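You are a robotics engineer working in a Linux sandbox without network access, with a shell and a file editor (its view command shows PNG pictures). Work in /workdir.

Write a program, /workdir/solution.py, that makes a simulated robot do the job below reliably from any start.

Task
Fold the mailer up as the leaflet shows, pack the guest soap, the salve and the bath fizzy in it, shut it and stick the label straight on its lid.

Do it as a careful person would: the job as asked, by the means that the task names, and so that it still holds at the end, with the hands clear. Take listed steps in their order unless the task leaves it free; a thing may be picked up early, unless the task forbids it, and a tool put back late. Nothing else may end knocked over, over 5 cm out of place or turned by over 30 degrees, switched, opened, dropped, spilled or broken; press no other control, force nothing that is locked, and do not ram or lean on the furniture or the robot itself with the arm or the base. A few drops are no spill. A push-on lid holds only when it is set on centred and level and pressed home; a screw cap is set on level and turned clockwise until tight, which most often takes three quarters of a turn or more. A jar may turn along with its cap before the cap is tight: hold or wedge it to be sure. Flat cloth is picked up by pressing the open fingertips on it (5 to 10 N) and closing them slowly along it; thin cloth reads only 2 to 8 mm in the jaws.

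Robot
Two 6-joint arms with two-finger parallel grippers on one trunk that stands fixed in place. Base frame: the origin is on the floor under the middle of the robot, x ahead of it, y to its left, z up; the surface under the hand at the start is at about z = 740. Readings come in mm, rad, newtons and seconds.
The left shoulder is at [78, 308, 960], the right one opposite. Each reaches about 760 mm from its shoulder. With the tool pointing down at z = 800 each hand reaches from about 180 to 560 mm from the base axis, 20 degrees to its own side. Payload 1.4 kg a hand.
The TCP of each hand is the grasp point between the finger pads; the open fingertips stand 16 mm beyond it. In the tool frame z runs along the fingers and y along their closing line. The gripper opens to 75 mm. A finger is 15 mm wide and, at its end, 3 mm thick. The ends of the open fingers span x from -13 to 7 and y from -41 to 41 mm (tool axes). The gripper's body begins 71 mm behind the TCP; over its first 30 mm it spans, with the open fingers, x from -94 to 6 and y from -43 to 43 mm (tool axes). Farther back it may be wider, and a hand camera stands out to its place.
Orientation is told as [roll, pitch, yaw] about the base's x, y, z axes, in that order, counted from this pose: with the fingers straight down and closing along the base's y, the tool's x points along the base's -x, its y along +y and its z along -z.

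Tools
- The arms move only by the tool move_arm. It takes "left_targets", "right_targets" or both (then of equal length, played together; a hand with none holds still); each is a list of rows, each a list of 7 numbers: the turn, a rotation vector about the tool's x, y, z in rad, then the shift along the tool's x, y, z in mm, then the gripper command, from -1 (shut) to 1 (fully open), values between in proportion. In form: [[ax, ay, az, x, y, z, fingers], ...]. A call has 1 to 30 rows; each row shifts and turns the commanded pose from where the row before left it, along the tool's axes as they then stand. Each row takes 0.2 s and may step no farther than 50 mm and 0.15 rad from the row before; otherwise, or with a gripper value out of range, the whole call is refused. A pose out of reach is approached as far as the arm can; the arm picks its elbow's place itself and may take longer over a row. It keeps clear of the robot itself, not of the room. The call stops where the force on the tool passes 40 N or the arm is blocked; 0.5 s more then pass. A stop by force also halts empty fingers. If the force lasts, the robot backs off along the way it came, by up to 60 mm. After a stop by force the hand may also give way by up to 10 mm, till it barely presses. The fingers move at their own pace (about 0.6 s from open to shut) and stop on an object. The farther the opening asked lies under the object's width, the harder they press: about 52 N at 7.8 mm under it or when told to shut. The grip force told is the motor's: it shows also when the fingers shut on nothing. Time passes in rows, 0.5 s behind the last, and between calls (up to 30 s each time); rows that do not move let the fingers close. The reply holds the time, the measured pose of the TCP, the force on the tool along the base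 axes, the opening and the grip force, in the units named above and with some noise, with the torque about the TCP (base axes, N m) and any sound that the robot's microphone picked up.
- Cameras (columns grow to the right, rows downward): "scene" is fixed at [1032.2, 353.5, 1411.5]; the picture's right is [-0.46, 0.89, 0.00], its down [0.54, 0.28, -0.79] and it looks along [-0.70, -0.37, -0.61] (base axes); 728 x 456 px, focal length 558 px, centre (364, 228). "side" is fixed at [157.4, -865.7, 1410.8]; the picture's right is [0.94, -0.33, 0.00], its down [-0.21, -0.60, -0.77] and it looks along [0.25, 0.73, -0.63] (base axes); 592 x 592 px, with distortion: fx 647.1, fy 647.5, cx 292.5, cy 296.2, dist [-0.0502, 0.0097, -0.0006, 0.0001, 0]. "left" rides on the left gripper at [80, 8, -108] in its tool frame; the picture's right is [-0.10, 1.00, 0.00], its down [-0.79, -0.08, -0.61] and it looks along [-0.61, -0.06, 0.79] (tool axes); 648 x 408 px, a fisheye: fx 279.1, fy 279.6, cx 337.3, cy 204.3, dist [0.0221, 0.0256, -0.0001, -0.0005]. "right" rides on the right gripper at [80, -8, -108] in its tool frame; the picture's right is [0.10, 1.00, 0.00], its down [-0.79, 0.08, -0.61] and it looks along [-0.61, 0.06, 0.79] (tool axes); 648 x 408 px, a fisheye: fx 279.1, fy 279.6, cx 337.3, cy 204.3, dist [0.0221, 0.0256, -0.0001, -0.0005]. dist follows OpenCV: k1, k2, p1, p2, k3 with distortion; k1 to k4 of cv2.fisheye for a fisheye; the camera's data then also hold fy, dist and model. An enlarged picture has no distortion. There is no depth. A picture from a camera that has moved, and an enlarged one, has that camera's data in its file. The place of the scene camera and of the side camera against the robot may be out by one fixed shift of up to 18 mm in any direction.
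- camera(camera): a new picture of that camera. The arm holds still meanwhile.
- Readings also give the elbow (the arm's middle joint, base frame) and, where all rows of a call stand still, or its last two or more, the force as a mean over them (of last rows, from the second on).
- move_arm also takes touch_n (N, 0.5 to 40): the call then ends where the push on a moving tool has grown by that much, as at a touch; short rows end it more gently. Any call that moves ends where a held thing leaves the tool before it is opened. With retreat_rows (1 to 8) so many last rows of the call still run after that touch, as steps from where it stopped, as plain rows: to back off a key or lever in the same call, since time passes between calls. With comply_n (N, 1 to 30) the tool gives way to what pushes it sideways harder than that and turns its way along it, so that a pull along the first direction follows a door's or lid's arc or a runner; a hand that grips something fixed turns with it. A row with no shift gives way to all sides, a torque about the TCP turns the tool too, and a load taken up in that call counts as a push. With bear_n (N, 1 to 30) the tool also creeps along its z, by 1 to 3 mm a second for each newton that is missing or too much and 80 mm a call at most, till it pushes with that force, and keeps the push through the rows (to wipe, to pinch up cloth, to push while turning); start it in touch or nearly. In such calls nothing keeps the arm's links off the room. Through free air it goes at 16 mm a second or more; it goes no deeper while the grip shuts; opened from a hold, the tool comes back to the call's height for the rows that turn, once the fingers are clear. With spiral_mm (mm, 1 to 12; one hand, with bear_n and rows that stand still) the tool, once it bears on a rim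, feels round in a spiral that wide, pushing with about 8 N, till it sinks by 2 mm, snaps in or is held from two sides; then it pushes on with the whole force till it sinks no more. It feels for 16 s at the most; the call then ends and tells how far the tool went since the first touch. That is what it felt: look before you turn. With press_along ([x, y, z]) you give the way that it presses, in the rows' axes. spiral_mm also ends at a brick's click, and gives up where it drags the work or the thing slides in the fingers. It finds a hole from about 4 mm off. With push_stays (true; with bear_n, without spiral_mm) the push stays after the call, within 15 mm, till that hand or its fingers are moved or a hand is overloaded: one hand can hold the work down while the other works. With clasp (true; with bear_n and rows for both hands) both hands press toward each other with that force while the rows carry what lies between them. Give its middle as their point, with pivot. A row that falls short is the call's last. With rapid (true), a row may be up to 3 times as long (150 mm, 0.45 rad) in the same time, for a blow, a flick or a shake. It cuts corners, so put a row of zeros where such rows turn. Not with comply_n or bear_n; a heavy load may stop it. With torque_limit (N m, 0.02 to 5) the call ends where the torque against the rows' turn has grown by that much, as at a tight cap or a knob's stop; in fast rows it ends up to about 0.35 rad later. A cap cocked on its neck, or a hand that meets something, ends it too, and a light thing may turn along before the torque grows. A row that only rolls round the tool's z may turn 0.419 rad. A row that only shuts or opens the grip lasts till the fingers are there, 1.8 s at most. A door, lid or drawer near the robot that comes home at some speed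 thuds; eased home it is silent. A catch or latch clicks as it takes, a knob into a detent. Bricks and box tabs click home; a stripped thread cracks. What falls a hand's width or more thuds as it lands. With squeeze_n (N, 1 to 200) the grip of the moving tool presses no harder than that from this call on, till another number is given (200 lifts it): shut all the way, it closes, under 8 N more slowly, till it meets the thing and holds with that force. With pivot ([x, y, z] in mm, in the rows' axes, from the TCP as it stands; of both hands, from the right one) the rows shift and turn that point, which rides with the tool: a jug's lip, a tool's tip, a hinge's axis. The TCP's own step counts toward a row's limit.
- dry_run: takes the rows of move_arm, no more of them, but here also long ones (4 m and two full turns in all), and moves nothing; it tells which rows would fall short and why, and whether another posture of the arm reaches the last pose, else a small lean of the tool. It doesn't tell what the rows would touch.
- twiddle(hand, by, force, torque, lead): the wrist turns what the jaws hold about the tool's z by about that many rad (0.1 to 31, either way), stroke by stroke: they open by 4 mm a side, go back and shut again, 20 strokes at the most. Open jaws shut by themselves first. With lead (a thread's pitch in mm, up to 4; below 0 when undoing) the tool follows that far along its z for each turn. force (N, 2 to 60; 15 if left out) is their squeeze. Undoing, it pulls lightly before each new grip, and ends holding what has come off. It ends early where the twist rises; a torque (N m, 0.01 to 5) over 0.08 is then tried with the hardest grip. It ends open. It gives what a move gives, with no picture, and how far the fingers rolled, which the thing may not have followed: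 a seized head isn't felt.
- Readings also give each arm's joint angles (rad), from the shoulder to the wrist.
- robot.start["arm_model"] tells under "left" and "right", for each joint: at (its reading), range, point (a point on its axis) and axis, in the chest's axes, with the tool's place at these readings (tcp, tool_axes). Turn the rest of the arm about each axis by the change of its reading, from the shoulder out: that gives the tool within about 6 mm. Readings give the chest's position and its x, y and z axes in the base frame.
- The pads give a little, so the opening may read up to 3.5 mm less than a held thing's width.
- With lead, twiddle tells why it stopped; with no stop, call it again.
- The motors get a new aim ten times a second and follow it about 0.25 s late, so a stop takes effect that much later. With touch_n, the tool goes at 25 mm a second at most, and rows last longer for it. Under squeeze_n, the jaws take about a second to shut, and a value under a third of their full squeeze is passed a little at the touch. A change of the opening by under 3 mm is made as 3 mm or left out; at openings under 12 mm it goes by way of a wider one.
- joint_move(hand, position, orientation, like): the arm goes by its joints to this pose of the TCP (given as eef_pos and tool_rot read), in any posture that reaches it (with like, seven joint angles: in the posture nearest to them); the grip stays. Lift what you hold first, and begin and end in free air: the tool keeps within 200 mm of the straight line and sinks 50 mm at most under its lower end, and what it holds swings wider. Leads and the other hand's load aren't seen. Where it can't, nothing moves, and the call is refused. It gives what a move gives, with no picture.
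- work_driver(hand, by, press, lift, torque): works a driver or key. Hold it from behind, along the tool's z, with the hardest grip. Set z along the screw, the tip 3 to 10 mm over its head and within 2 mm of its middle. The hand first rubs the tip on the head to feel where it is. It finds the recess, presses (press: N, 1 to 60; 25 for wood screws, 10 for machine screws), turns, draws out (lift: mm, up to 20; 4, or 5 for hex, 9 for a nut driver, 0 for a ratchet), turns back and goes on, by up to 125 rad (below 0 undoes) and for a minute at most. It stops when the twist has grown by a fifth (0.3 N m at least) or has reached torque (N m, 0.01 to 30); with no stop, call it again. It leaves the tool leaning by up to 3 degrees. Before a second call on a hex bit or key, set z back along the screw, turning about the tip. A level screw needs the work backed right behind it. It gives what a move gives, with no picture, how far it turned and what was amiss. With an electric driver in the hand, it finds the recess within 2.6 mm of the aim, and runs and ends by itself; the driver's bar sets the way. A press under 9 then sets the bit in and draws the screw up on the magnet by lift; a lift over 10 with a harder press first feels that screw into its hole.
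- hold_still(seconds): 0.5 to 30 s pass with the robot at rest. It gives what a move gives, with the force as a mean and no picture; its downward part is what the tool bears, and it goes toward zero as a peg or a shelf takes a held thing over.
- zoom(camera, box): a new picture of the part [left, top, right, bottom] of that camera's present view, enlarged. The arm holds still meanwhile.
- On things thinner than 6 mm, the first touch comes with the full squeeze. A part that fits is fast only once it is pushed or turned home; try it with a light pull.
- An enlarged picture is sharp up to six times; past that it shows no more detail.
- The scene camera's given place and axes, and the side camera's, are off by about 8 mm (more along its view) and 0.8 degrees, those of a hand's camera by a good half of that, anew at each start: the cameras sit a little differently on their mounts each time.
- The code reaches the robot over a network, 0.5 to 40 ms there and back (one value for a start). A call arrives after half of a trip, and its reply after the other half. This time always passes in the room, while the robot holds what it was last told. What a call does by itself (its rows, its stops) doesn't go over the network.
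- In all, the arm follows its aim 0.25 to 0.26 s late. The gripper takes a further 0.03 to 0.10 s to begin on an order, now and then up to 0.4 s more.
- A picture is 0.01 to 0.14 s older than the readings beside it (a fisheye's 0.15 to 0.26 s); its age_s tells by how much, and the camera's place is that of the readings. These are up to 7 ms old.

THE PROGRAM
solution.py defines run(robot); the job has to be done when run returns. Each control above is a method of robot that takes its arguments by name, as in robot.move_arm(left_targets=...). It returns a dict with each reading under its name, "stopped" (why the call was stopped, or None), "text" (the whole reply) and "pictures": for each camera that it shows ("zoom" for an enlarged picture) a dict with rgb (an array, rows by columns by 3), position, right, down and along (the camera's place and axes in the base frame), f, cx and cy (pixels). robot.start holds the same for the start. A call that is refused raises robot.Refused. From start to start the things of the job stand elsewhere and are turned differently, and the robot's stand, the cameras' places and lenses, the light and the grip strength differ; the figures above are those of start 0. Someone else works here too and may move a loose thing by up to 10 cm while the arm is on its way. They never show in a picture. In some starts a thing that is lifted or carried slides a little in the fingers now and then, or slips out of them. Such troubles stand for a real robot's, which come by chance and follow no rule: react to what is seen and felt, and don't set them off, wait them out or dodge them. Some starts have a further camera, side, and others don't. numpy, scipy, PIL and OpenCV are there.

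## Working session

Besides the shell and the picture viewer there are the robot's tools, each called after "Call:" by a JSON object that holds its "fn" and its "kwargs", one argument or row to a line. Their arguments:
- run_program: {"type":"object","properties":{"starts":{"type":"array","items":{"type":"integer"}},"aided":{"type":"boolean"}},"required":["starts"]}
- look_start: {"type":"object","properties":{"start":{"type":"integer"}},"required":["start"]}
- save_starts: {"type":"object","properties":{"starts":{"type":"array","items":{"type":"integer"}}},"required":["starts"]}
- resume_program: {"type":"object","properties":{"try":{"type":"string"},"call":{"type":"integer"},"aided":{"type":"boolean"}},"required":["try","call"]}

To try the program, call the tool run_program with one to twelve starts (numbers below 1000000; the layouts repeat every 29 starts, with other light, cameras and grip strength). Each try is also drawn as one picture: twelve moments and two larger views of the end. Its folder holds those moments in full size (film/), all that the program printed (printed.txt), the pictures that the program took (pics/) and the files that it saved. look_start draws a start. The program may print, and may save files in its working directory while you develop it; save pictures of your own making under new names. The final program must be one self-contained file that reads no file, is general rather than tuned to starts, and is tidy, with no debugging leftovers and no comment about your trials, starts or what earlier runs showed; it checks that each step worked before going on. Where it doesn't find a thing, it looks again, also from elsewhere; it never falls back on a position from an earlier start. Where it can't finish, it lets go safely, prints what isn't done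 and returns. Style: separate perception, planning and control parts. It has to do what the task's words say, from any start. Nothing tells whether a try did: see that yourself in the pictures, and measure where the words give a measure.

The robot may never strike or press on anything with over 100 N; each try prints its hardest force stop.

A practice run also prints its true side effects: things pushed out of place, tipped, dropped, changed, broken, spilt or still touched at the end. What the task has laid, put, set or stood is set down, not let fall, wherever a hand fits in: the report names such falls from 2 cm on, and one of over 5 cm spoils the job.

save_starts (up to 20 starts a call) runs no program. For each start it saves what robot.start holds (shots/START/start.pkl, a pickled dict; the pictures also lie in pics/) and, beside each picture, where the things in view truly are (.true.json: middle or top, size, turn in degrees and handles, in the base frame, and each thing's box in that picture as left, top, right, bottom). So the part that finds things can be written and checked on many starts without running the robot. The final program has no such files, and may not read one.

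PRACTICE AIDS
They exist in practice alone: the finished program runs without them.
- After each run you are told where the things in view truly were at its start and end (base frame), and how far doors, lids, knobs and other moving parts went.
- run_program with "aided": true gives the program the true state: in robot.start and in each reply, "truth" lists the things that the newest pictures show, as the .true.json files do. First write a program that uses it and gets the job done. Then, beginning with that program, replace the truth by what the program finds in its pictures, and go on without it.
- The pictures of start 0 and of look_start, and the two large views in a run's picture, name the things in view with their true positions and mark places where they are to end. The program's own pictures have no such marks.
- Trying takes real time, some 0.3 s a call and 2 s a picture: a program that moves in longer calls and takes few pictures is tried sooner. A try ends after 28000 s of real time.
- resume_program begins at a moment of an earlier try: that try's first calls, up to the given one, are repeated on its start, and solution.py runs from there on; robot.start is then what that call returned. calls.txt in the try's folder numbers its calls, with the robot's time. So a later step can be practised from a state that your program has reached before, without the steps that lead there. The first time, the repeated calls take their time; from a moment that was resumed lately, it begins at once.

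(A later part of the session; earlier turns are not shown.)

```bash
cd /workdir && ./last.sh 3 500
```

```text
runs/038_start3 10:28
observe [335. -22. 742. -90.   0.]
pin left (30, 172) 0 [16, 0] 20
lift t113 #93 L[-29.9 165.8   1.2] F[-4. -0. 21.] g0.0 R[126.4 174.5  25.7] F[-2. 10. -1.] g40.0 | rf=11 | box [335. -22. 742. -90.   0.]
pin left (10, -20) 0 [0, -8] 21
heave 6 (0, 50) (np.float64(88.0), 24) t135 #100 L[-13.3 -24.4   1.5] F[ 1. -0. 14.] g0.0 R[108.5  54.9 115.9] F[ 1.  2. -3.] g2.2 | rf=27 front=1 back=83 lid=3 | box [334. -21. 742. -90.   0.]
handover t152 #106 L[-107.5  131.6   90.6] F[-2.  8. -3.] g13.7 R[107.3 128.   94.9] F[-1. -6.  2.] g2.0 | rf=26 lid=1 tuck=1 back=48 | box [388. -26. 742. -89.   1.]
observe [385. -25. 741. -88.   0.]
pin right (30, -90) 0 [0, -32] 19
heave 18 (np.float64(49.28), 10) (np.float64(136.0), 0) t177 #117 L[-102.4  -34.7   87.6] F[ 4. -1.  7.] g2.0 R[ 31.3 -92.1   1.4] F[ 1. -3. 12.] g0.0 | lf=-4 lid=7 rf=22 | box [385. -20. 741. -84.   0.]
tilt t185 #122 L[-104.3  123.5  106.5] F[ 1. -8.  3.] g2.0 R[ 67.7 -94.3  97.6] F[-3.  2. -0.] g64.4 | lf=7 rfe=1 tuck=1 back=62 ro=2 | box [386. -17. 750. -88.   6.]
catch t187 #124 L[-104.2  124.5  106.9] F[ 0. -4.  2.] g2.0 R[ 68.7 -84.8  20. ] F[ 3. -6.  1.] g45.4 | lf=7 rfe=1 ro=2 tuck=1 back=62 | box [389. -17. 748. -88.   5.]
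up t191 #127 L[-144.5   84.5  128.3] F[ 1. -3. -1.] g30.0 R[ 67.5 -83.1  26.8] F[ 1. -2.  2.] g14.0 | rfe=1 lf=1 front=16 ro=2 | box [402. -16. 751. -87.   6.]
observe [402. -16. 751. -87.   6.]
pin left (70, 18) 0 [40, 0] 16
   [130] stopped in row 7 (right hand): the held thing left the tool; the commanded pose is now the measured one
front t205 #136 L[-69.9  16.7   9.4] F[0. 2. 2.] g0.0 R[72.9 -0.3 33.6] F[ 3. -5.  1.] g40.3 | lo=1 rbe=1 rfe=1 back=69 | box [410. -19. 741. -83.   0.]
end t216 #149 L[-330.1  -96.7  221.7] F[0. 3. 0.] g0.0 R[ 287.9 -125.4  219.8] F[1. 4. 2.] g0.0 | rfe=1 rf=22 lf=1 lo=1 | box [410. -19. 741. -83.   0.]
observe [410. -19. 741. -83.   0.]
CHECKPOINT walls call 150
```

View /workdir/tmp/m.png

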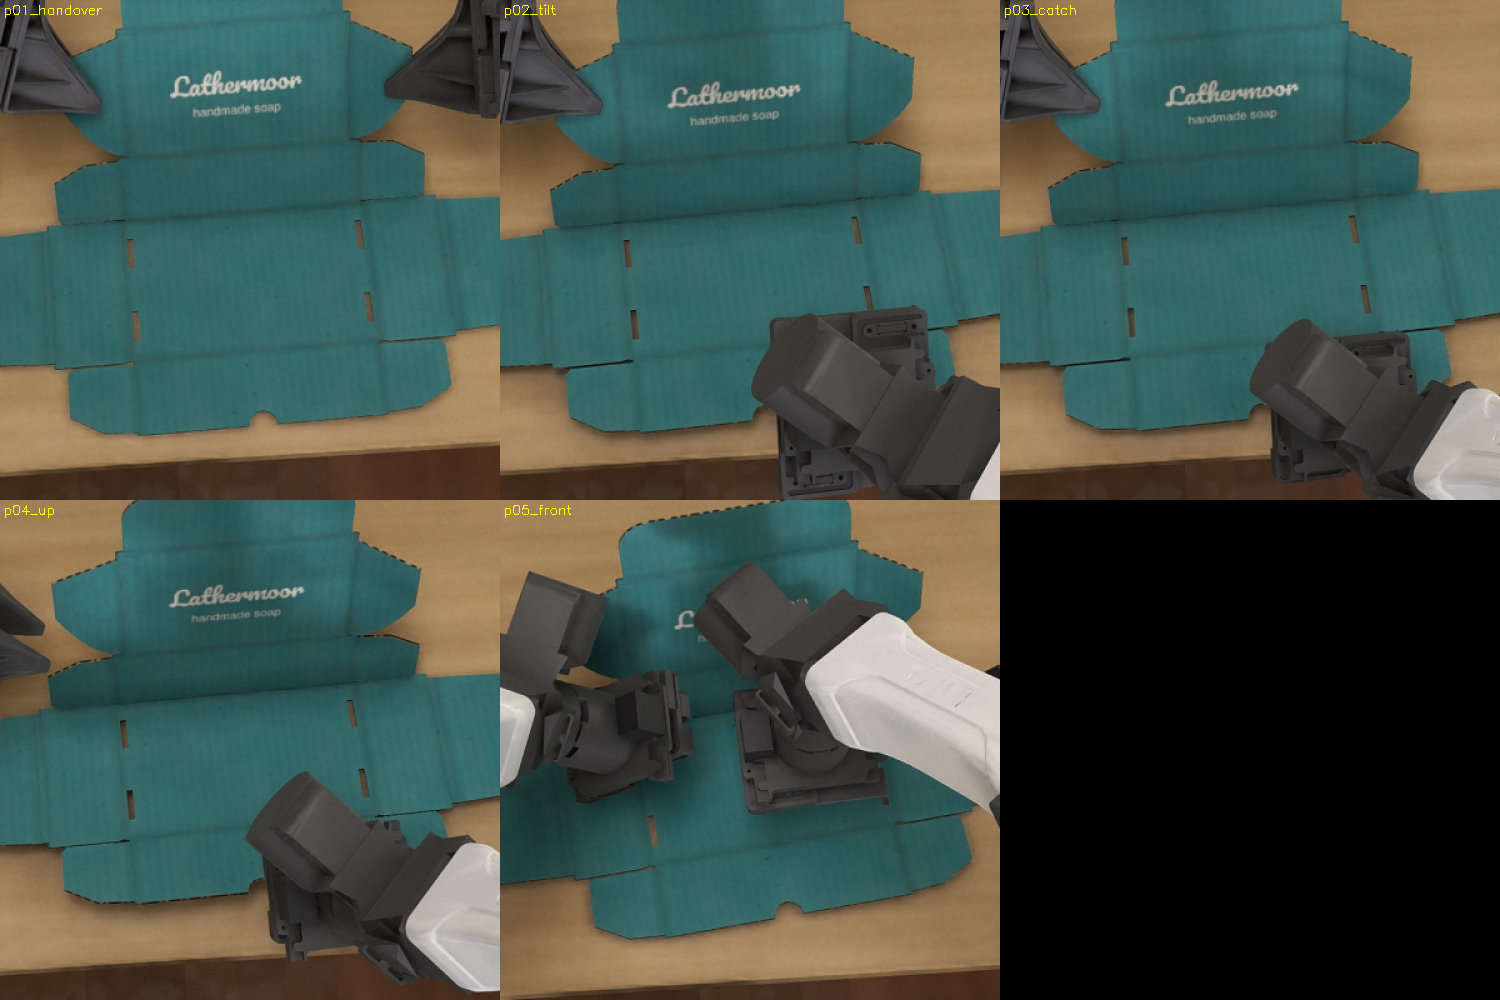

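```bash
cd /workdir && python3 - <<'E'
p='src/45_folds.py'; s=open(p).read()
s=s.replace('''        wall = self.sprung[0] - 21
        return [self.hold(wall, np.interp(wall, *zip(self.start, self.end)))]''','''        wall = max(self.sprung[0] - 25, self.start[0])
        return [self.hold(wall, np.interp(wall, *zip(self.start, self.end))).but((0, 0, 10))]''')
s=s.replace('''    return [fork(-124, 85, 65), fork(-126, 17, 48), fork(-100, 14, 44), fork(-98, 17, 24), fork(-91, 25, 13, 16)]
''','''    return [fork(-124, 85, 65), fork(-126, 17, 48), fork(-100, 12, 44), fork(-96, 17, 24), fork(-82, 32, 8),
            fork(-74, 38, 0)]


def stand_front_wall():
    """The stroke that turns the pinched wall upright, and the one that leaves it."""
    def hold(angle, radius, opening=0.0):
        return Waypoint(apply(panel_frames({"front": angle})["front"], (66, -56.5 - radius, CARD / 2)), 0,
                        (10 + max(angle - 65, 0) / 2, angle - 90), opening)

    return ([hold(75, 42), hold(98, 40)],
            [hold(70, 36), hold(70, 36, FORK), hold(70, 36, FORK).but((0, -8, 45))])
''')
s=s.replace("13 * DOWN","15 * DOWN")
open(p,'w').write(s)
p='src/40_plan.py'; s=open(p).read()
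s=s.replace("SPRING_BACK = 0.56","SPRING_BACK = 0.54"); open(p,'w').write(s)
p='src/60_job.py'; s=open(p).read()
a=s.index('        catch = catch_front_wall()'); b=s.index('    def fold_ears')
s=s[:a]+'''        self.second = second

    def raise_front_wall(self, second):
        catch, (stand, leave) = catch_front_wall(), stand_front_wall()
        self.do("right", catch[:1])
        self.go("left", second.tilt())
        self.mark("tilt", "back", "front")
        self.go("right", catch[1:3])
        self.go_both({"right": catch[3:], "left": [second.relax()[-1].but((0, 0, 4))]})
        self.mark("catch", "front")
        self.go("left", second.leave(), 80)
        self.go("right", stand)
        self.rig.wait(2)
        self.mark("up", "front")
        self.go("right", leave, 80)

    def fold_front_wall(self):
        self.observe("front", "back")
        fold = fold_front_wall(self.angles["front"])
        with self.pinned("left", [(x, 18) for x in (45, 70)], fold, {"front": OVERFOLD}):
            self.do("right", fold)
            self.rig.wait(SETTING_TIME)
            self.mark("front", "front")
            self.withdraw("right", (0, -25, 16), (0, -55, 16), (0, -55, 60))

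'''+s[b:]
a=s.index('    def fold_ears'); b=s.index('    def fold_side')
s=s[:a]+'''    def fold_ears(self, hand):
        self.observe("front", "back")
        strokes = {wall: fold_ear(wall, self.angles[wall]) for wall in ("back", "front")}
        with self.pinned(OTHER[hand], [(x, 0) for x in (60, 100, 140)], strokes["back"][0] + strokes["front"][0]):
            for wall, (push, leave) in strokes.items():
                self.do(hand, push)
                self.rig.wait(SETTING_TIME)
                self.mark("ear", f"{hand} {wall} ear", wall)
                self.go(hand, leave, 80)
        self.rest()

'''+s[b:]
open(p,'w').write(s)
E
cat > tmp/d6.py <<'E'
import sys; sys.path.insert(0,'/workdir')
from des import *
for b,f,l in (((335,-22,-90),(538,-426,-72),740),((310,-165,-90),(400,-510,-90),640))[:int(sys.argv[1])]:
    job=scene(b,f,l); watch(job)
    job.fold_walls(on_table(385,b[1],-90)); job.raise_front_wall(job.second); job.mark('let go'); job.fold_front_wall(); job.rest()
    for h in HANDS: job.fold_ears(h)
    job.mark('end')
E
python3 build.py; python3 tmp/d6.py 2 | sed 's/np.float64//g'
```

```text
pin left (30, 172) 0 [16, 0] 20
lift t16 [335.1, -22.1, -90.0] rf=17 | 
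pin left (10, -20) 0 [0, -8] 21
heave 6 (0, 50) ((88.0), 24) t34 [335.4, -21.6, -89.5] back=86 rf=25 | 
handover t50 [385.1, -21.2, -89.1] back=48 lf=4 rf=25 | Lfin1/left flap 0.3
pin right (30, -90) 0 [0, -32] 19
heave 22 ((47.52), 15) ((136.0), 0) t68 [385.3, -20.6, -88.9] back=132 lid=4 lbe=-5 rbe=-5 rf=26 | 
tilt t75 [396.6, -24.3, -86.7] back=70 lid=-5 lbe=-3 lf=11 rbe=-3 rf=26 | 
catch t79 [393.9, -20.3, -88.4] front=63 back=78 lid=-5 lbe=-3 lf=5 rbe=-3 rf=26 | 
up t84 [393.1, -23.0, -88.6] front=95 back=76 lbe=-3 lf=5 rbe=-3 rf=26 | 
let go t86 [397.5, -24.2, -88.9] front=53 back=76 lbe=-3 lf=5 rbe=-3 rf=26 | 
pin left (70, 18) 15 [40, -8] 9
front t103 [399.7, -25.5, -87.9] front=129 back=76 lbe=-3 lf=5 rbe=-3 rf=26 | 
pin right (100, 0) 0 [8, -8] 19
ear t128 [400.5, -25.7, -87.4] front=76 back=74 lbe=134 lf=5 rf=26 | 
ear t143 [400.7, -25.8, -87.5] front=79 back=76 lfe=139 lbe=80 lf=5 rf=26 | 
pin left (140, 0) -75 [8, -16] 15
ear t167 [401.0, -25.7, -87.4] front=75 back=74 lfe=82 lbe=80 lf=5 rbe=133 rf=26 | 
ear t183 [401.7, -25.9, -87.3] front=78 back=75 lfe=82 lbe=80 lf=5 rfe=139 rbe=79 rf=26 | 
end t190 [401.7, -26.0, -87.4] front=75 back=75 lfe=82 lbe=80 lf=5 rfe=83 rbe=79 rf=26 | 
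pin left (30, 172) 30 [16, -16] 19
lift t17 [310.1, -165.0, -90.0] rf=18 | 
pin left (10, -20) 0 [8, 0] 21
heave -6 (0, 50) ((68.0), 40) t34 [310.3, -164.8, -89.8] back=68 rf=40 | 
handover t49 [383.3, -169.5, -88.2] back=38 lf=8 rf=27 | Lfin1/left flap 1.9
pin right (30, -90) 0 [0, -32] 17
   ! {'FORCE right': 49} go_both<go<do<pinned<__enter__<fold_walls with self.pinned("right", [(30, -90), (60, -90)],  [[44, 19, 162, -22, 107, -50]]
heave 22 ((36.72), 30) ((136.0), 0) t66 [384.7, -170.7, -88.9] back=130 lid=7 lbe=-3 rbe=-3 rf=27 | 
tilt t73 [391.8, -175.1, -86.9] back=69 lid=-4 lbe=-3 lf=23 rbe=-3 rf=27 | 
catch t78 [386.6, -170.3, -89.3] front=64 back=76 lbe=-3 lf=6 rbe=-3 rf=27 | 
up t82 [382.4, -173.0, -87.3] front=98 back=74 lid=3 lbe=-3 lf=16 rbe=-3 rf=27 | 
let go t84 [390.6, -174.1, -89.4] front=55 back=74 lid=4 lf=16 rbe=-3 rf=27 | 
pin left (70, 18) 15 [40, -8] 9
front t102 [392.7, -175.3, -88.5] front=130 back=74 lid=4 lfe=-3 lf=16 rfe=-3 rbe=-3 rf=27 | 
pin right (100, 0) 0 [8, -8] 19
ear t128 [393.6, -175.6, -88.0] front=76 back=72 lid=4 lfe=-3 lbe=134 lf=16 rfe=-3 rbe=-3 rf=27 | 
ear t144 [393.8, -175.7, -88.0] front=80 back=75 lid=4 lfe=138 lbe=80 lf=16 rbe=-3 rf=27 | 
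pin left (140, 0) 30 [24, 8] 15
ear t171 [393.8, -175.9, -88.1] front=76 back=72 lid=3 lfe=83 lbe=79 lf=16 rbe=131 rf=27 | 
ear t186 [394.4, -176.2, -88.0] front=78 back=74 lid=3 lfe=83 lbe=79 lf=16 rfe=139 rbe=78 rf=27 | 
end t195 [394.3, -176.2, -88.0] front=76 back=74 lid=3 lfe=83 lbe=79 lf=16 rfe=83 rbe=78 rf=27 | 
```

```bash
cd /workdir && python3 - <<'E'
p='src/45_folds.py'; s=open(p).read()
a=s.index('def stand_front_wall'); b=s.index('def fold_front_wall')
s=s[:a]+'''def holding_front(angle, radius=36.0, opening=0.0, x=50.0, slant=28.0):
    """Fingers that pinch the front wall from above, their tips `radius` from its crease."""
    spot = np.array([x, -56.5 - radius, CARD / 2])
    flat = Waypoint(spot, 0, (0, -90), opening)
    return flat.but(pose=panel_frames({"front": angle})["front"] @ turn_about(spot, (0, 0, 1), slant) @ flat.pose)


def stand_front_wall():
    """The stroke that turns the caught wall upright, and the one that leaves it."""
    loose = holding_front(70, 36, FORK, 66, 14)
    return ([holding_front(75, 42, 0, 66, 14), holding_front(98, 40, 0, 66, 14)],
            [loose.but(opening=0.0), loose, loose.but((0, -8, 45))])


'''+s[b:]
s=s.replace('''    return [fork(228, 22, 14), fork(226, 3, 20), fork(209, 3, 28), fork(197, 16, 36),
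            holding_wing(12, 42, 14), holding_wing(12, 42)]''','''    return [fork(230, 60, 28), fork(230, 12, 28), fork(204, 9, 34), fork(197, 16, 38),
            holding_wing(12, 42, 14), holding_wing(12, 42)]''')
open(p,'w').write(s)
p='src/60_job.py'; s=open(p).read()
a=s.index('    def fold_side'); b=s.index('    def survey')
s=s[:a]+'''    def fold_side(self, hand, goal):
        holder = OTHER[hand]
        self.observe("front")
        around = holding_front(self.angles["front"], opening=30)
        self.do(holder, [around.but(back=45), around, around.but(opening=0.0), holding_front(90)])
        self.carry_box(holder, goal)
        level, scoop = self.last[holder], scoop_wing()
        self.do(hand, scoop[:1])
        self.go(holder, [level.but(pose=turn_about((98, 0, 0), (0, 1, 0), 9) @ level.pose)])
        self.mark("rolled up", f"{hand} inner")
        self.go(hand, scoop[1:3])
        self.go_both({hand: scoop[3:], holder: [level]})
        self.mark("pinch", f"{hand} inner")
        self.go(hand, raise_wing())
        self.rig.wait(SETTING_TIME)
        self.mark("raised", f"{hand} inner")
        self.go(hand, leave_wing(), 80)
        self.mark("left", f"{hand} inner")

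    def roll_side(self, hand):
        holder = OTHER[hand]
        self.do(hand, roll_wing())
        self.mark("rolled", f"{hand} inner")
        self.go(hand, [self.last[hand].but(opening=30)] * 2)
        self.withdraw(hand, (0, -30, 90))
        self.mark("done", f"{hand} inner")
        self.go(holder, [holding_front(85, opening=30).but(back=back) for back in (0, 45)], 80)
        self.rest()

'''+s[b:]
open(p,'w').write(s)
E
cat > tmp/d7.py <<'E'
import sys; sys.path.insert(0,'/workdir')
from des import *
A={'front':74,'back':70,'right flap':22,**{f'{h} {w} ear':78 for h in HANDS for w in('front','back')}}
for b,f,l in (((390,-22,-90),(538,-426,-72),740),((390,-165,-90),(400,-510,-90),640))[:int(sys.argv[1])]:
    job=scene(b,f,l,angles=A); watch(job)
    for h,dy in(('left',0),('right',80)):
        job.fold_side(h,on_table(370,b[1]+dy,-90)); job.roll_side(h)
    job.mark('end')
E
python3 build.py; python3 tmp/d7.py 2 | sed 's/np.float64//g'
```

```text
rolled up t9 [371.3, -21.6, -89.7] front=89 back=68 lfe=78 lbe=78 rfe=78 rbe=78 ro=8 rf=22 | 
pinch t13 [370.7, -19.0, -89.7] front=89 back=67 lfe=78 lbe=78 lo=14 lt=21 li=18 rfe=78 rbe=78 rf=22 | 
raised t21 [375.3, -23.2, -89.8] front=92 back=67 lfe=90 lbe=90 lo=90 lt=9 rfe=78 rbe=78 rf=22 | 
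left t23 [372.0, -20.0, -89.7] front=89 back=67 lfe=87 lbe=81 lo=52 lt=11 li=7 rfe=78 rbe=78 rf=22 | 
rolled t30 [382.0, -31.3, -92.0] front=88 back=67 lfe=90 lbe=90 lo=90 lt=34 li=108 rfe=78 rbe=78 rf=22 | 
done t31 [367.7, -7.4, -89.0] front=90 back=68 lfe=88 lbe=80 lo=53 lt=30 li=61 rfe=78 rbe=78 ro=7 rf=22 | 
rolled up t48 [370.7, 56.5, -90.4] front=89 back=68 lfe=87 lbe=80 lo=51 lt=30 li=61 rfe=78 rbe=78 rf=22 | 
pinch t51 [370.4, 54.9, -90.3] front=89 back=67 lfe=87 lbe=80 lo=51 lt=30 li=61 rfe=79 rbe=78 ro=14 rt=21 ri=18 rf=22 | 
raised t59 [374.8, 59.3, -90.2] front=92 back=67 lfe=88 lbe=80 lo=51 lt=30 li=61 rfe=90 rbe=90 ro=90 rt=9 rf=22 | 
left t61 [371.6, 56.0, -90.4] front=89 back=67 lfe=87 lbe=80 lo=51 lt=30 li=61 rfe=87 rbe=81 ro=52 rt=12 ri=7 rf=22 | 
   ! {'FORCE right': 40} go_both<go<do<roll_side self.do(hand, roll_wing()) [[45, 33, 112, 20, 105, 43]]
rolled t68 [372.8, 58.1, -90.4] front=89 back=67 lfe=87 lbe=80 lo=51 lt=30 li=61 rfe=90 rbe=90 ro=90 rt=35 ri=109 rf=22 | 
done t70 [369.8, 42.2, -91.0] front=90 back=67 lfe=87 lbe=80 lo=51 lt=30 li=61 rfe=87 rbe=80 ro=53 rt=30 ri=61 rf=22 | 
end t75 [376.0, 50.1, -93.1] front=75 back=67 lfe=79 lbe=80 lo=51 lt=29 li=61 rfe=79 rbe=80 ro=52 rt=30 ri=61 rf=22 | 
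rolled up t10 [372.9, -166.4, -89.5] front=89 back=68 lfe=78 lbe=78 rfe=78 rbe=78 ro=8 rf=22 | 
pinch t13 [370.1, -165.7, -89.8] front=90 back=67 lfe=78 lbe=78 lo=11 lt=23 li=19 rfe=78 rbe=78 rf=22 | 
raised t22 [370.9, -166.4, -89.9] front=91 back=66 lfe=90 lbe=89 lo=89 lt=10 rfe=78 rbe=78 rf=22 | 
left t24 [370.8, -166.3, -89.8] front=90 back=67 lfe=87 lbe=81 lo=52 lt=13 li=9 rfe=78 rbe=78 rf=22 | 
rolled t30 [376.5, -171.5, -90.4] front=89 back=67 lfe=90 lbe=90 lo=90 lt=34 li=108 rfe=78 rbe=78 rf=22 | 
done t32 [370.4, -160.7, -89.2] front=89 back=68 lfe=87 lbe=80 lo=52 lt=31 li=61 rfe=78 rbe=78 rf=22 | 
rolled up t50 [369.7, -86.8, -90.4] front=90 back=68 lfe=87 lbe=80 lo=51 lt=31 li=61 rfe=78 rbe=78 rf=22 | 
pinch t53 [370.6, -87.5, -90.3] front=89 back=67 lfe=87 lbe=80 lo=51 lt=31 li=61 rfe=79 rbe=78 ro=15 rt=21 ri=17 rf=22 | 
raised t61 [374.8, -84.9, -90.5] front=92 back=67 lfe=88 lbe=80 lo=51 lt=31 li=61 rfe=90 rbe=90 ro=90 rt=10 rf=22 | 
left t63 [372.1, -88.1, -90.2] front=89 back=67 lfe=87 lbe=80 lo=51 lt=31 li=61 rfe=87 rbe=81 ro=52 rt=12 ri=6 rf=22 | 
   ! {'FORCE right': 65} go_both<go<do<roll_side self.do(hand, roll_wing()) [[25, 19, 136, 6, 99, 23]]
rolled t70 [373.4, -85.7, -90.2] front=89 back=67 lfe=87 lbe=80 lo=51 lt=31 li=61 rfe=90 rbe=90 ro=90 rt=36 ri=109 rf=22 | 
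   ! {'FORCE right': 47} go_both<go<roll_side self.go(hand, [self.last[hand].but(opening=30)] *  [[25, 19, 136, 6, 99, 23]]
done t72 [363.6, -111.6, -91.8] front=91 back=67 lfe=88 lbe=80 lo=51 lt=31 li=61 rfe=90 rbe=87 ro=82 rt=38 ri=69 rf=22 | 
end t77 [270.4, -315.4, -68.5] front=75 back=71 lfe=79 lbe=80 lo=53 lt=30 li=60 rfe=80 rbe=80 ro=51 rt=30 ri=61 rf=22 | 
```

```bash
cd /workdir && cat > exp/e24.py <<'E'
Job.observe=true_observe; PEEK.update(('rolled up','raised','left','rolled','done','ears'))
def run(robot):
    job=begin(robot); rig=job.rig; true_room(job,(538,-426,-72),(576,303,112),715,250); job.observe()
    job.fold_walls(on_table(380,-35,-90)); checkpoint(job,'second')
    job.raise_front_wall(job.second); job.mark('let go','front')
    if job.angles['front']<25: return
    job.fold_front_wall(); job.rest(); checkpoint(job,'walls')
    for h in HANDS: job.fold_ears(h)
    job.mark('ears'); checkpoint(job,'ears')
    job.fold_side('left',on_table(370,-35,-90)); checkpoint(job,'raised'); job.roll_side('left')
E
sed -i 's/    LOG.append(. ..join(str(x) for x in a));/    LOG.append(" ".join(str(x) for x in a).replace("np.float64",""));/' exp/dev.py
python3 build.py exp/e24.py runs/027_start3/ck_flat.pkl
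```

```text
resume at call 88
```

Call:
{"fn": "resume_program", "kwargs": {
  "try": "027_start3",
  "call": 88,
  "aided": true
}}

```text
start 3: the program ran to its end; ended at 373 s after 119 calls; force stops 0; side effects: none; picture: runs/039_start3/film.png
truly, at the start (base frame, mm): mailer middle [417.0, -44.0, 741.0], turned -102.0 degrees; guest soap middle [525.0, 282.0, 757.0], turned 115.0 degrees; mailer inside top [420.0, -45.0, 743.0], turned -102.0 degrees; salve middle [602.0, 278.0, 756.0], turned 107.0 degrees; bath fizzy middle [620.0, 357.0, 756.0], turned -68.0 degrees; label middle [502.0, -438.0, 815.0], turned -72.0 degrees; body wash bottle middle [249.0, 667.0, 1155.0], turned 3.0 degrees; body wash bottle middle [368.0, 668.0, 1155.0], turned -3.0 degrees; body lotion bottle middle [249.0, 666.0, 842.0], turned 0.0 degrees; body wash bottle middle [309.0, 713.0, 1155.0], turned -1.0 degrees; body lotion bottle middle [132.0, 661.0, 842.0], turned 1.0 degrees; body lotion bottle middle [367.0, 664.0, 842.0], turned 1.0 degrees; body lotion bottle middle [310.0, 706.0, 842.0], turned 7.0 degrees; body wash bottle middle [426.0, 713.0, 1155.0], turned 7.0 degrees; body wash bottle middle [485.0, 672.0, 1155.0], turned 0.0 degrees; body lotion bottle middle [74.0, 706.0, 842.0], turned 5.0 degrees
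truly, at the end (base frame, mm): mailer middle [400.0, -25.0, 741.0], turned -79.0 degrees; guest soap middle [525.0, 282.0, 757.0], turned 115.0 degrees; mailer inside top [404.0, -25.0, 743.0], turned -79.0 degrees; salve middle [602.0, 278.0, 756.0], turned 107.0 degrees; bath fizzy middle [620.0, 357.0, 756.0], turned -68.0 degrees; label middle [502.0, -438.0, 815.0], turned -72.0 degrees; mailer right front ear middle [355.0, -137.0, 777.0], turned to 76.2 degrees (shut 90.0, open 0.0); mailer left inner wall middle [363.0, 163.0, 742.0], turned to -0.0 degrees (shut 90.0, open 0.0); mailer right inner wall middle [438.0, -213.0, 742.0], turned to -0.0 degrees (shut 90.0, open 0.0); mailer right wall top middle [431.0, -182.0, 742.0], turned to 0.0 degrees (shut 90.0, open 0.0); mailer left wall top middle [369.0, 131.0, 742.0], turned to -0.1 degrees (shut 90.0, open 0.0); mailer right outer wall middle [425.0, -151.0, 742.0], turned to 0.0 degrees (shut 90.0, open 0.0); mailer left front ear middle [299.0, 76.0, 756.0], turned to -1.2 degrees (shut 90.0, open 0.0); mailer left outer wall middle [375.0, 100.0, 742.0], turned to 0.1 degrees (shut 90.0, open 0.0); mailer left back ear middle [438.0, 86.0, 778.0], turned to 73.7 degrees (shut 90.0, open 0.0); mailer left lid wing middle [514.0, 108.0, 821.0], turned to 0.9 degrees (shut 90.0, open 0.0)
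truly, parts that move: mailer right inner wall turns from 90 (shut) to 0 (open) degrees: -0 at the start, -0 to -0 on the way, -0 at the end; mailer right wall top turns from 90 (shut) to 0 (open) degrees: -0 at the start, -0 to 0.1 on the way, 0 at the end; mailer left inner wall turns from 90 (shut) to 0 (open) degrees: -0 at the start, -0 to -0 on the way, -0 at the end; mailer right outer wall turns from 90 (shut) to 0 (open) degrees: 0.1 at the start, 0 to 2.3 on the way, 0 at the end; mailer right front ear turns from 90 (shut) to 0 (open) degrees: 0 at the start, -0.1 to 131.9 on the way, 76.2 at the end; mailer left wall top turns from 90 (shut) to 0 (open) degrees: -0 at the start, -0.1 to -0 on the way, -0.1 at the end; mailer right back ear turns from 90 (shut) to 0 (open) degrees: 0 at the start, -1.5 to 0 on the way, -1.4 at the end; mailer left outer wall turns from 90 (shut) to 0 (open) degrees: 0.1 at the start, 0 to 0.1 on the way, 0.1 at the end
```

```bash
cd /workdir && ./last.sh 3 500
```

```text
runs/039_start3 10:36
observe [335. -22. 742. -90.   0.]
pin left (30, 172) 0 [16, 0] 20
lift t113 #93 L[-29.3 166.    1.3] F[-3.  1. 20.] g0.0 R[126.9 174.5  26.2] F[-1.  3. -0.] g40.0 | rf=8 | box [335. -22. 742. -90.   0.]
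pin left (10, -20) 0 [0, -8] 21
heave 6 (0, 50) ((88.0), 24) t140 #100 L[-13.6 -24.    1.1] F[ 2. -1. 14.] g0.0 R[108.   54.8 114.4] F[-0.  2.  2.] g2.8 | rf=28 back=84 lid=3 | box [335. -19. 742. -88.   0.]
handover t156 #106 L[-106.8  134.7   88.5] F[-2.  8. -2.] g14.3 R[105.9 130.6  92.9] F[-2. -6.  1.] g2.8 | rf=26 lid=2 back=45 | box [381. -28. 742. -89.   0.]
observe [380. -28. 741. -88.   0.]
pin right (30, -90) 0 [0, -32] 17
heave 18 ((47.52), 10) ((136.0), 0) t182 #116 L[-104.7  -34.5   83. ] F[3. 2. 6.] g2.0 R[ 32.6 -94.2   1.2] F[ 1. -3. 15.] g0.0 | lf=-3 lid=3 rf=24 | box [380. -24. 741. -85.   0.]
CHECKPOINT second call 119
tilt t192 #122 L[-105.6  133.3  104. ] F[  2. -10.   2.] g2.0 R[ 67.5 -95.2  98.4] F[-3.  2. -1.] g64.4 | lf=6 rfe=1 front=1 back=65 ro=2 | box [384. -24. 763. -87.  16.]
catch t197 #124 L[-106.    89.6  119.4] F[-0.  4. -1.] g2.0 R[ 63.2 -71.6  39.1] F[-1. -1. -3.] g3.1 | lf=4 rfe=1 front=57 ro=2 lid=1 | box [379. -21. 748. -88.   5.]
up t202 #127 L[-145.1   90.2  128.2] F[-0. -0. -1.] g30.0 R[ 66.9 -48.1  42.3] F[ 2. -3.  2.] g3.1 | lf=1 front=90 ro=2 | box [386. -24. 749. -88.   5.]
let go t205 #128 L[-145.1   90.2  128.2] F[ 1. -1. -2.] g30.0 R[ 65.1 -76.5  78.3] F[-0.  1. -3.] g40.0 | lf=1 front=48 ro=1 | box [384. -25. 741. -86.   0.]
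observe [384. -25. 741. -86.   0.]
pin left (70, 18) 0 [40, 0] 16
front t222 #137 L[-69.7  17.5   6. ] F[-4. -2. 21.] g0.0 R[ 76.3 -21.1  40. ] F[-0. -8. 16.] g40.3 | front=86 back=71 | box [397. -30. 741. -79.   0.]
CHECKPOINT walls call 141
observe [397. -30. 741. -79.   0.]
pin right (100, 0) 0 [8, 0] 19
ear t251 #154 L[-71.5  37.7  35.1] F[-2. -2.  4.] g0.0 R[102.1  -5.5   1.3] F[-0.  0. 15.] g0.0 | lbe=128 back=64 lf=1 | box [396. -32. 742. -79.   0.]
ear t268 #158 L[-70.2 -26.7  30.5] F[-3. -1.  0.] g0.0 R[102.6  -5.4   1.3] F[ 1. -0. 14.] g0.0 | lfe=-1 lbe=74 front=37 | box [397. -32. 741. -79.   0.]
observe [397. -32. 742. -79.   0.]
pin left (60, 0) -45 [16, -8] 20
ear t297 #174 L[-65.5  -3.1   2.4] F[-2. -0. 21.] g0.0 R[70.  42.7 39.1] F[0. 0. 3.] g0.0 | rbe=-2 lbe=74 lfe=-1 back=41 front=38 rf=24 | box [398. -31. 741. -79.   0.]
ear t313 #178 L[-65.5  -3.    2.4] F[-2. -0. 20.] g0.0 R[ 71.1 -59.   42.2] F[ 1. -3.  1.] g0.0 | rfe=132 lbe=74 lfe=-1 front=39 back=41 | box [398. -31. 741. -79.   0.]
ears t322 #181 L[-356.8  -37.4  217.3] F[ 1. -1. -1.] g0.0 R[ 250.3 -157.   217.4] F[-1. -0. -2.] g0.0 | rfe=76 lfe=-1 front=39 lbe=74 | box [398. -31. 741. -79.   0.]
CHECKPOINT ears call 183
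observe [398. -31. 741. -79.   0.]
rolled up t340 #190 L[-214.1    1.8   67.9] F[ 0. -3.  2.] g40.0 R[ 56.9 -56.8  42.5] F[-2.  4. -3.] g0.0 | rfe=76 front=34 lbe=74 lfe=-1 lf=1 | box [402. -25. 741. -78.   0.]
pinch t344 #193 L[-181.9    0.5   46.7] F[-1.  4. -2.] g0.0 R[ 48.1 -55.3  37.9] F[ 2. -3.  1.] g0.0 | rfe=76 front=34 lbe=74 lfe=-1 lf=1 | box [402. -25. 741. -78.   0.]
raised t354 #195 L[-83.1   1.1 103.5] F[-4. -2.  0.] g0.0 R[ 48.1 -55.3  37.9] F[ 3. -3.  0.] g0.0 | rfe=76 front=34 lbe=74 lfe=-1 back=45 | box [402. -25. 741. -78.   0.]
left t356 #197 L[-152.3   -7.2  118.7] F[ 1. -0. -2.] g19.9 R[ 48.1 -55.3  37.9] F[ 3. -4.  1.] g0.0 | rfe=76 front=34 lbe=74 lfe=-1 lf=1 | box [402. -25. 741. -78.   0.]
CHECKPOINT raised call 199
rolled t364 #201 L[-93.8 -16.1  20.9] F[ 2.  2. -1.] g0.0 R[ 48.1 -55.3  37.9] F[ 1. -4.  1.] g0.0 | lfe=-1 rfe=76 front=34 lbe=74 back=45 | box [402. -25. 741. -78.   0.]
done t367 #204 L[-94.8 -47.6 107.8] F[-1.  0. -1.] g30.0 R[ 48.1 -55.3  37.9] F[ 1. -3.  2.] g0.0 | rfe=76 front=34 lfe=-1 lbe=74 | box [402. -25. 741. -78.   0.]
```

```bash
cd /workdir && ls runs/039_start3/pics | grep png | tr '\n' ' '; sed -n '128,180p' runs/039_start3/calls.txt | cut -c1-60 | grep -n zoom | tr '\n' ' '
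```

```text
140_zoom.png 141_zoom.png 142_zoom.png 143_zoom.png 158_zoom.png 159_zoom.png 160_zoom.png 161_zoom.png 173_zoom.png 174_zoom.png 175_zoom.png 176_zoom.png 177_zoom.png 178_zoom.png 179_zoom.png 180_zoom.png 196_zoom.png 197_zoom.png 198_zoom.png 199_zoom.png 200_zoom.png 201_zoom.png 202_zoom.png 203_zoom.png 219_zoom.png 229_zoom.png 235_zoom.png 237_zoom.png 241_zoom.png 244_zoom.png 2:129 204.7 s zoom 3:130 204.7 s zoom 4:131 204.8 s zoom 5:132 204.8 s zoom 15:142 230.6 s zoom 16:143 230.6 s zoom 17:144 230.6 s zoom 18:145 230.6 s zoom 19:146 230.6 s zoom 20:147 230.7 s zoom 21:148 230.7 s zoom 22:149 230.7 s zoom 35:162 276.9 s zoom 36:163 277.0 s zoom 37:164 277.0 s zoom 38:165 277.0 s zoom 39:166 277.0 s zoom 40:167 277.0 s zoom 41:168 277.1 s zoom 42:169 277.1 s zoom 
```

```bash
cd /workdir && ls runs/039_start3/film; sed -n '132,141p' runs/039_start3/calls.txt | cut -c1-80; python3 - <<'E'
import pickle,sys
sys.path.insert(0,'/workdir')
from lib import *
np.set_printoptions(suppress=True,precision=1,linewidth=200)
R=pickle.load(open('/workdir/runs/039_start3/rec.pkl','rb'))
for i,(h,c,r,f,t,s) in enumerate(R):
    if 30<i<44: print(i,h,c[:3,3],r[:3,3],f,np.degrees(joint_angles(h,r)),np.degrees(joint_angles(h,c)-joint_angles(h,r)))
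E
```

```text
00_93s.png
01_112s.png
02_135s.png
03_154s.png
04_177s.png
05_198s.png
06_222s.png
07_251s.png
08_284s.png
09_317s.png
10_354s.png
11_373s.png
132 204.8 s zoom
133 207.9 s move_arm
134 209.8 s move_arm
135 210.9 s move_arm
136 216.5 s move_arm
137 222.0 s hold_still
138 223.7 s move_arm
139 225.2 s move_arm
140 229.6 s move_arm
141 230.6 s hold_still
31 right [ 328.6 -100.8  782.7] [ 331.1 -101.7  783.7] [-4.9 -1.8  3.3] [ 33.2  30.6 108.3  41.7  74.5 -55.3] [-0.1  0.3  0.   0.2 -0.9  0.1]
32 right [ 304.9 -102.7  817.9] [ 305.1 -101.8  815.9] [ 0.5  0.3 -3.1] [ 45.5   5.6 137.9  14.   92.3 -47.1] [ 0.2 -0.4 -0.1  0.5  0.6  0.5]
33 left [398.7  42.  821.1] [398.3  42.9 820. ] [ 6.1 -1.8 -2.7] [ 27.2  25.2 114.6  15.2  56.4 -54.2] [ 0.2 -0.2  0.  -0.2  0.3  0.5]
34 left [387.5  58.1 734.1] [395.5  45.  749.9] [-4.9  7.1 28. ] [ 27.   35.7 118.    2.3  56.2 -54.1] [0.5 1.  1.  0.8 3.8 0.4]
35 right [ 291.8 -110.5  835.8] [ 291.7 -109.8  835.2] [-3.2 -4.8 -0.5] [ 52.    9.1 127.9  31.6 102.9 -40.9] [ 0.2  0.3 -0.4  0.6  0.5  0.3]
36 right [ 384.9 -101.9  774.3] [ 365.9 -108.2  782.2] [-7.1 -0.2 16.1] [ 36.5  39.2  95.1  50.4  88.8 -54.4] [-0.2  0.9  0.  -4.9  1.4 -0.8]
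37 right [ 326.6 -107.4  834.6] [ 325.6 -107.3  832.7] [ 2.6  1.3 -2.6] [ 40.7  25.2 104.4  52.1  89.1 -50.8] [ 0.2 -0.1 -0.3  0.3  0.7  0.4]
38 left [398.7  42.  821.1] [398.9  42.  820.2] [ 0.7 -0.1 -4.1] [ 27.1  25.3 114.5  15.   56.2 -54.1] [ 0.2 -0.3  0.1  0.   0.6  0.3]
39 left [291.  314.  960.2] [292.1 313.8 958.2] [ 1.8 -0.5  0.6] [ -2.5  -1.5 107.1  73.   89.9  -5.5] [ 0.2  0.  -0.4  0.7  0.5  0.8]
40 right [ 288.5 -308.8  960.6] [ 290.1 -309.3  959.8] [ 4.4 -0.1  1.5] [ -2.3   1.1 104.8  75.9  90.    0.2] [ 0.1 -0.2  0.   0.3 -0.   0.2]
41 right [ 413.3 -133.   814.6] [ 412.5 -133.6  815.1] [ 2.9  2.1 -0.3] [ 27.   34.3  93.6  51.4  82.1 -70.8] [ 0.   0.3 -0.4  0.2 -0.  -0.4]
42 right [ 404.4 -134.9  735.8] [ 407.9 -134.3  742.4] [ 2.7  2.6 16.8] [ 27.   42.5  98.4  39.3  81.8 -70.8] [ 0.   0.9  0.2 -0.3 -0.3 -0.4]
43 left [438.5 131.9 820.4] [439.1 132.9 820.9] [-3.   0.9  1.6] [  8.3  35.4 100.   31.6  52.7   0.5] [ 0.1 -0.1  0.4 -0.5 -0.   0.6]
```

View /workdir/runs/039_start3/film/06_222s.png

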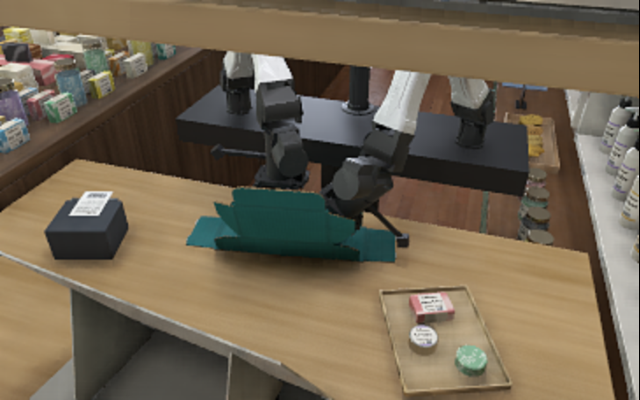

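```bash
cd /workdir && cat >> exp/dev.py <<'E'
def truth_of(job,*names):
    job.rig.look(list(job.rig.fixed)[-1]) if tbox(job) is None or FRESH[0] else None
    FRESH[0]=False; T={tname(t['name']):t for t in job.rig.robot.truth if 'now' in t}; job.angles.update(tangles(job)); b=tbox(job); B=on_table(b[0],b[1],b[3])
    for w in('front','back'):
        ears=[n for n in T if n.endswith(w+' ear') or w=='back' and 'flap' in n]
        if w not in T and ears:
            def err(a):
                fr=panel_frames(job.angles|{w:a}); return sum(np.linalg.norm(apply(B@fr[n],[*(PANELS[n].outline.min(0)+PANELS[n].outline.max(0))/2,1.5])-T[n]['centre'])**2 for n in ears)
            job.angles[w]=float(min(np.arange(0,140),key=err))
FRESH=[True]
def true_observe(job,*names):
    truth_of(job); b=tbox(job); job.box=on_table(b[0]+BOXOFF[0],b[1]+BOXOFF[1],b[3]); say('observe',b,{n:job.angles.get(n) for n in names})
E
cat > exp/e25.py <<'E'
Job.observe=true_observe
def run(robot):
    job=begin(robot); rig=job.rig
    job.raise_front_wall(job.second); job.observe('front','back'); checkpoint(job,'letgo')
    fold=fold_front_wall(job.angles["front"])
    with job.pinned("left", [(x, 18) for x in (45, 70)], fold, {"front": OVERFOLD}):
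        job.do('right',fold[:2])
        for i,w in enumerate(fold[2:]):
            job.go('right',[w]); status(job,str(w.pose[:3,3]),['right'])
            if i in(1,3,5): close(job,f's{i}','right',(90,-60,25),45)
E
python3 build.py exp/e25.py runs/039_start3/ck_second.pkl
```

```text
resume at call 119
```

Call:
{"fn": "resume_program", "kwargs": {
  "try": "039_start3",
  "call": 119,
  "aided": true
}}

```text
start 3: the program ran to its end; ended at 224 s after 27 calls; force stops 0; side effects: wj mailer front is still touched; picture: runs/040_start3/film.png
truly, at the start (base frame, mm): mailer middle [417.0, -44.0, 741.0], turned -102.0 degrees; guest soap middle [525.0, 282.0, 757.0], turned 115.0 degrees; mailer inside top [420.0, -45.0, 743.0], turned -102.0 degrees; salve middle [602.0, 278.0, 756.0], turned 107.0 degrees; bath fizzy middle [620.0, 357.0, 756.0], turned -68.0 degrees; label middle [502.0, -438.0, 815.0], turned -72.0 degrees; body wash bottle middle [249.0, 667.0, 1155.0], turned 3.0 degrees; body wash bottle middle [368.0, 668.0, 1155.0], turned -3.0 degrees; body lotion bottle middle [249.0, 666.0, 842.0], turned 0.0 degrees; body wash bottle middle [309.0, 713.0, 1155.0], turned -1.0 degrees; body lotion bottle middle [132.0, 661.0, 842.0], turned 1.0 degrees; body lotion bottle middle [367.0, 664.0, 842.0], turned 1.0 degrees; body lotion bottle middle [310.0, 706.0, 842.0], turned 7.0 degrees; body wash bottle middle [426.0, 713.0, 1155.0], turned 7.0 degrees; body wash bottle middle [485.0, 672.0, 1155.0], turned 0.0 degrees; body lotion bottle middle [74.0, 706.0, 842.0], turned 5.0 degrees
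truly, at the end (base frame, mm): mailer middle [399.0, -30.0, 741.0], turned -78.0 degrees; guest soap middle [525.0, 282.0, 757.0], turned 115.0 degrees; mailer inside top [403.0, -29.0, 743.0], turned -78.0 degrees; salve middle [602.0, 278.0, 756.0], turned 107.0 degrees; bath fizzy middle [620.0, 357.0, 756.0], turned -68.0 degrees; label middle [502.0, -438.0, 815.0], turned -72.0 degrees; mailer right front ear middle [364.0, -160.0, 769.0], turned to 0.2 degrees (shut 90.0, open 0.0); mailer front wall middle [339.0, -43.0, 770.0], turned to 79.8 degrees (shut 90.0, open 0.0); mailer left back ear middle [438.0, 101.0, 768.0], turned to -0.0 degrees (shut 90.0, open 0.0); mailer left lid wing middle [467.0, 95.0, 849.0], turned to 0.9 degrees (shut 90.0, open 0.0); mailer left outer wall middle [372.0, 94.0, 742.0], turned to 0.1 degrees (shut 90.0, open 0.0); mailer right outer wall middle [426.0, -155.0, 742.0], turned to 0.1 degrees (shut 90.0, open 0.0); mailer left front ear middle [314.0, 74.0, 769.0], turned to 0.1 degrees (shut 90.0, open 0.0); mailer left wall top middle [365.0, 126.0, 742.0], turned to -0.1 degrees (shut 90.0, open 0.0); mailer back wall middle [463.0, -16.0, 769.0], turned to 70.9 degrees (shut 90.0, open 0.0); mailer right wall top middle [433.0, -186.0, 742.0], turned to 0.0 degrees (shut 90.0, open 0.0)
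truly, parts that move: mailer right inner wall turns from 90 (shut) to 0 (open) degrees: -0 at the start, -0 to -0 on the way, -0 at the end; mailer right wall top turns from 90 (shut) to 0 (open) degrees: -0 at the start, -0 to -0 on the way, 0 at the end; mailer left inner wall turns from 90 (shut) to 0 (open) degrees: -0 at the start, -0 to -0 on the way, -0 at the end; mailer right outer wall turns from 90 (shut) to 0 (open) degrees: 0.1 at the start, 0 to 2.3 on the way, 0.1 at the end; mailer right front ear turns from 90 (shut) to 0 (open) degrees: 0 at the start, 0 to 0.9 on the way, 0.2 at the end; mailer left wall top turns from 90 (shut) to 0 (open) degrees: -0 at the start, -0.1 to -0 on the way, -0.1 at the end; mailer right back ear turns from 90 (shut) to 0 (open) degrees: 0 at the start, -0.1 to 0 on the way, -0.1 at the end; mailer left outer wall turns from 90 (shut) to 0 (open) degrees: 0.1 at the start, 0 to 0.1 on the way, 0.1 at the end
```

```bash
cd /workdir && ./last.sh 3 500
```

```text
runs/040_start3 10:40
tilt t192 #123 L[-105.6  133.5  104.3] F[ 2. -9.  1.] g2.0 R[ 67.7 -95.1  98. ] F[-3.  2. -0.] g64.4 | lf=6 rfe=1 front=1 back=65 ro=2 | box [384. -25. 763. -86.  16.]
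catch t197 #125 L[-106.1   88.7  118.6] F[ 0.  4. -3.] g2.0 R[ 63.7 -71.5  39.1] F[-2. -2. -2.] g3.1 | lf=4 rfe=1 front=58 ro=1 lid=1 | box [379. -21. 747. -88.   4.]
up t202 #128 L[-144.8   90.4  128.6] F[ 1. -5.  1.] g30.0 R[ 67.1 -47.9  42.4] F[ 1. -4.  3.] g3.1 | lf=1 front=91 ro=2 | box [386. -24. 749. -88.   4.]
observe [383. -25. 741. -86.   0.] {'front': 48.9, 'back': 71.0}
CHECKPOINT letgo call 130
pin left (70, 18) -15 [40, -8] 11
[ 72.  -74.8  31. ] R[ 72.6 -73.2  32.3] F[ 4. -3.  1.] g39.8 | front=49 back=72 ro=1 lf=1 | box [383. -25. 741. -86.   0.]
[ 72.  -67.8  39.6] R[ 72.5 -67.1  38.5] F[-1. -0. -6.] g40.0 | front=54 back=72 ro=1 lf=1 | box [383. -25. 741. -86.   0.]
[ 72.  -58.6  45.8] R[ 73.8 -59.2  45. ] F[ 2. -2. -3.] g40.0 | front=61 back=71 lf=1 | box [385. -26. 741. -85.   0.]
[ 72.  -47.7  47.7] R[ 75.4 -50.   47.9] F[ 1. -3. -0.] g40.0 | front=66 back=71 lf=1 | box [388. -27. 741. -83.   0.]
[ 72.  -36.3  46.7] R[ 76.1 -39.8  47.7] F[ 4. -7.  1.] g40.0 | front=71 back=71 lf=1 | box [393. -29. 741. -81.   0.]
[ 72.  -25.2  44. ] R[ 76.3 -31.3  45.4] F[ 4. -8.  3.] g40.0 | front=77 back=71 | box [395. -29. 741. -80.   0.]
[ 72.  -14.8  39.8] R[ 76.  -22.5  41.6] F[ 2. -8.  3.] g40.3 | front=80 back=71 | box [399. -30. 741. -78.   0.]
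[72.  -5.9 33.1] R[ 76.5 -22.8  39.2] F[-1. -5. 14.] g40.3 | front=80 back=71 | box [399. -30. 741. -78.   0.]
```

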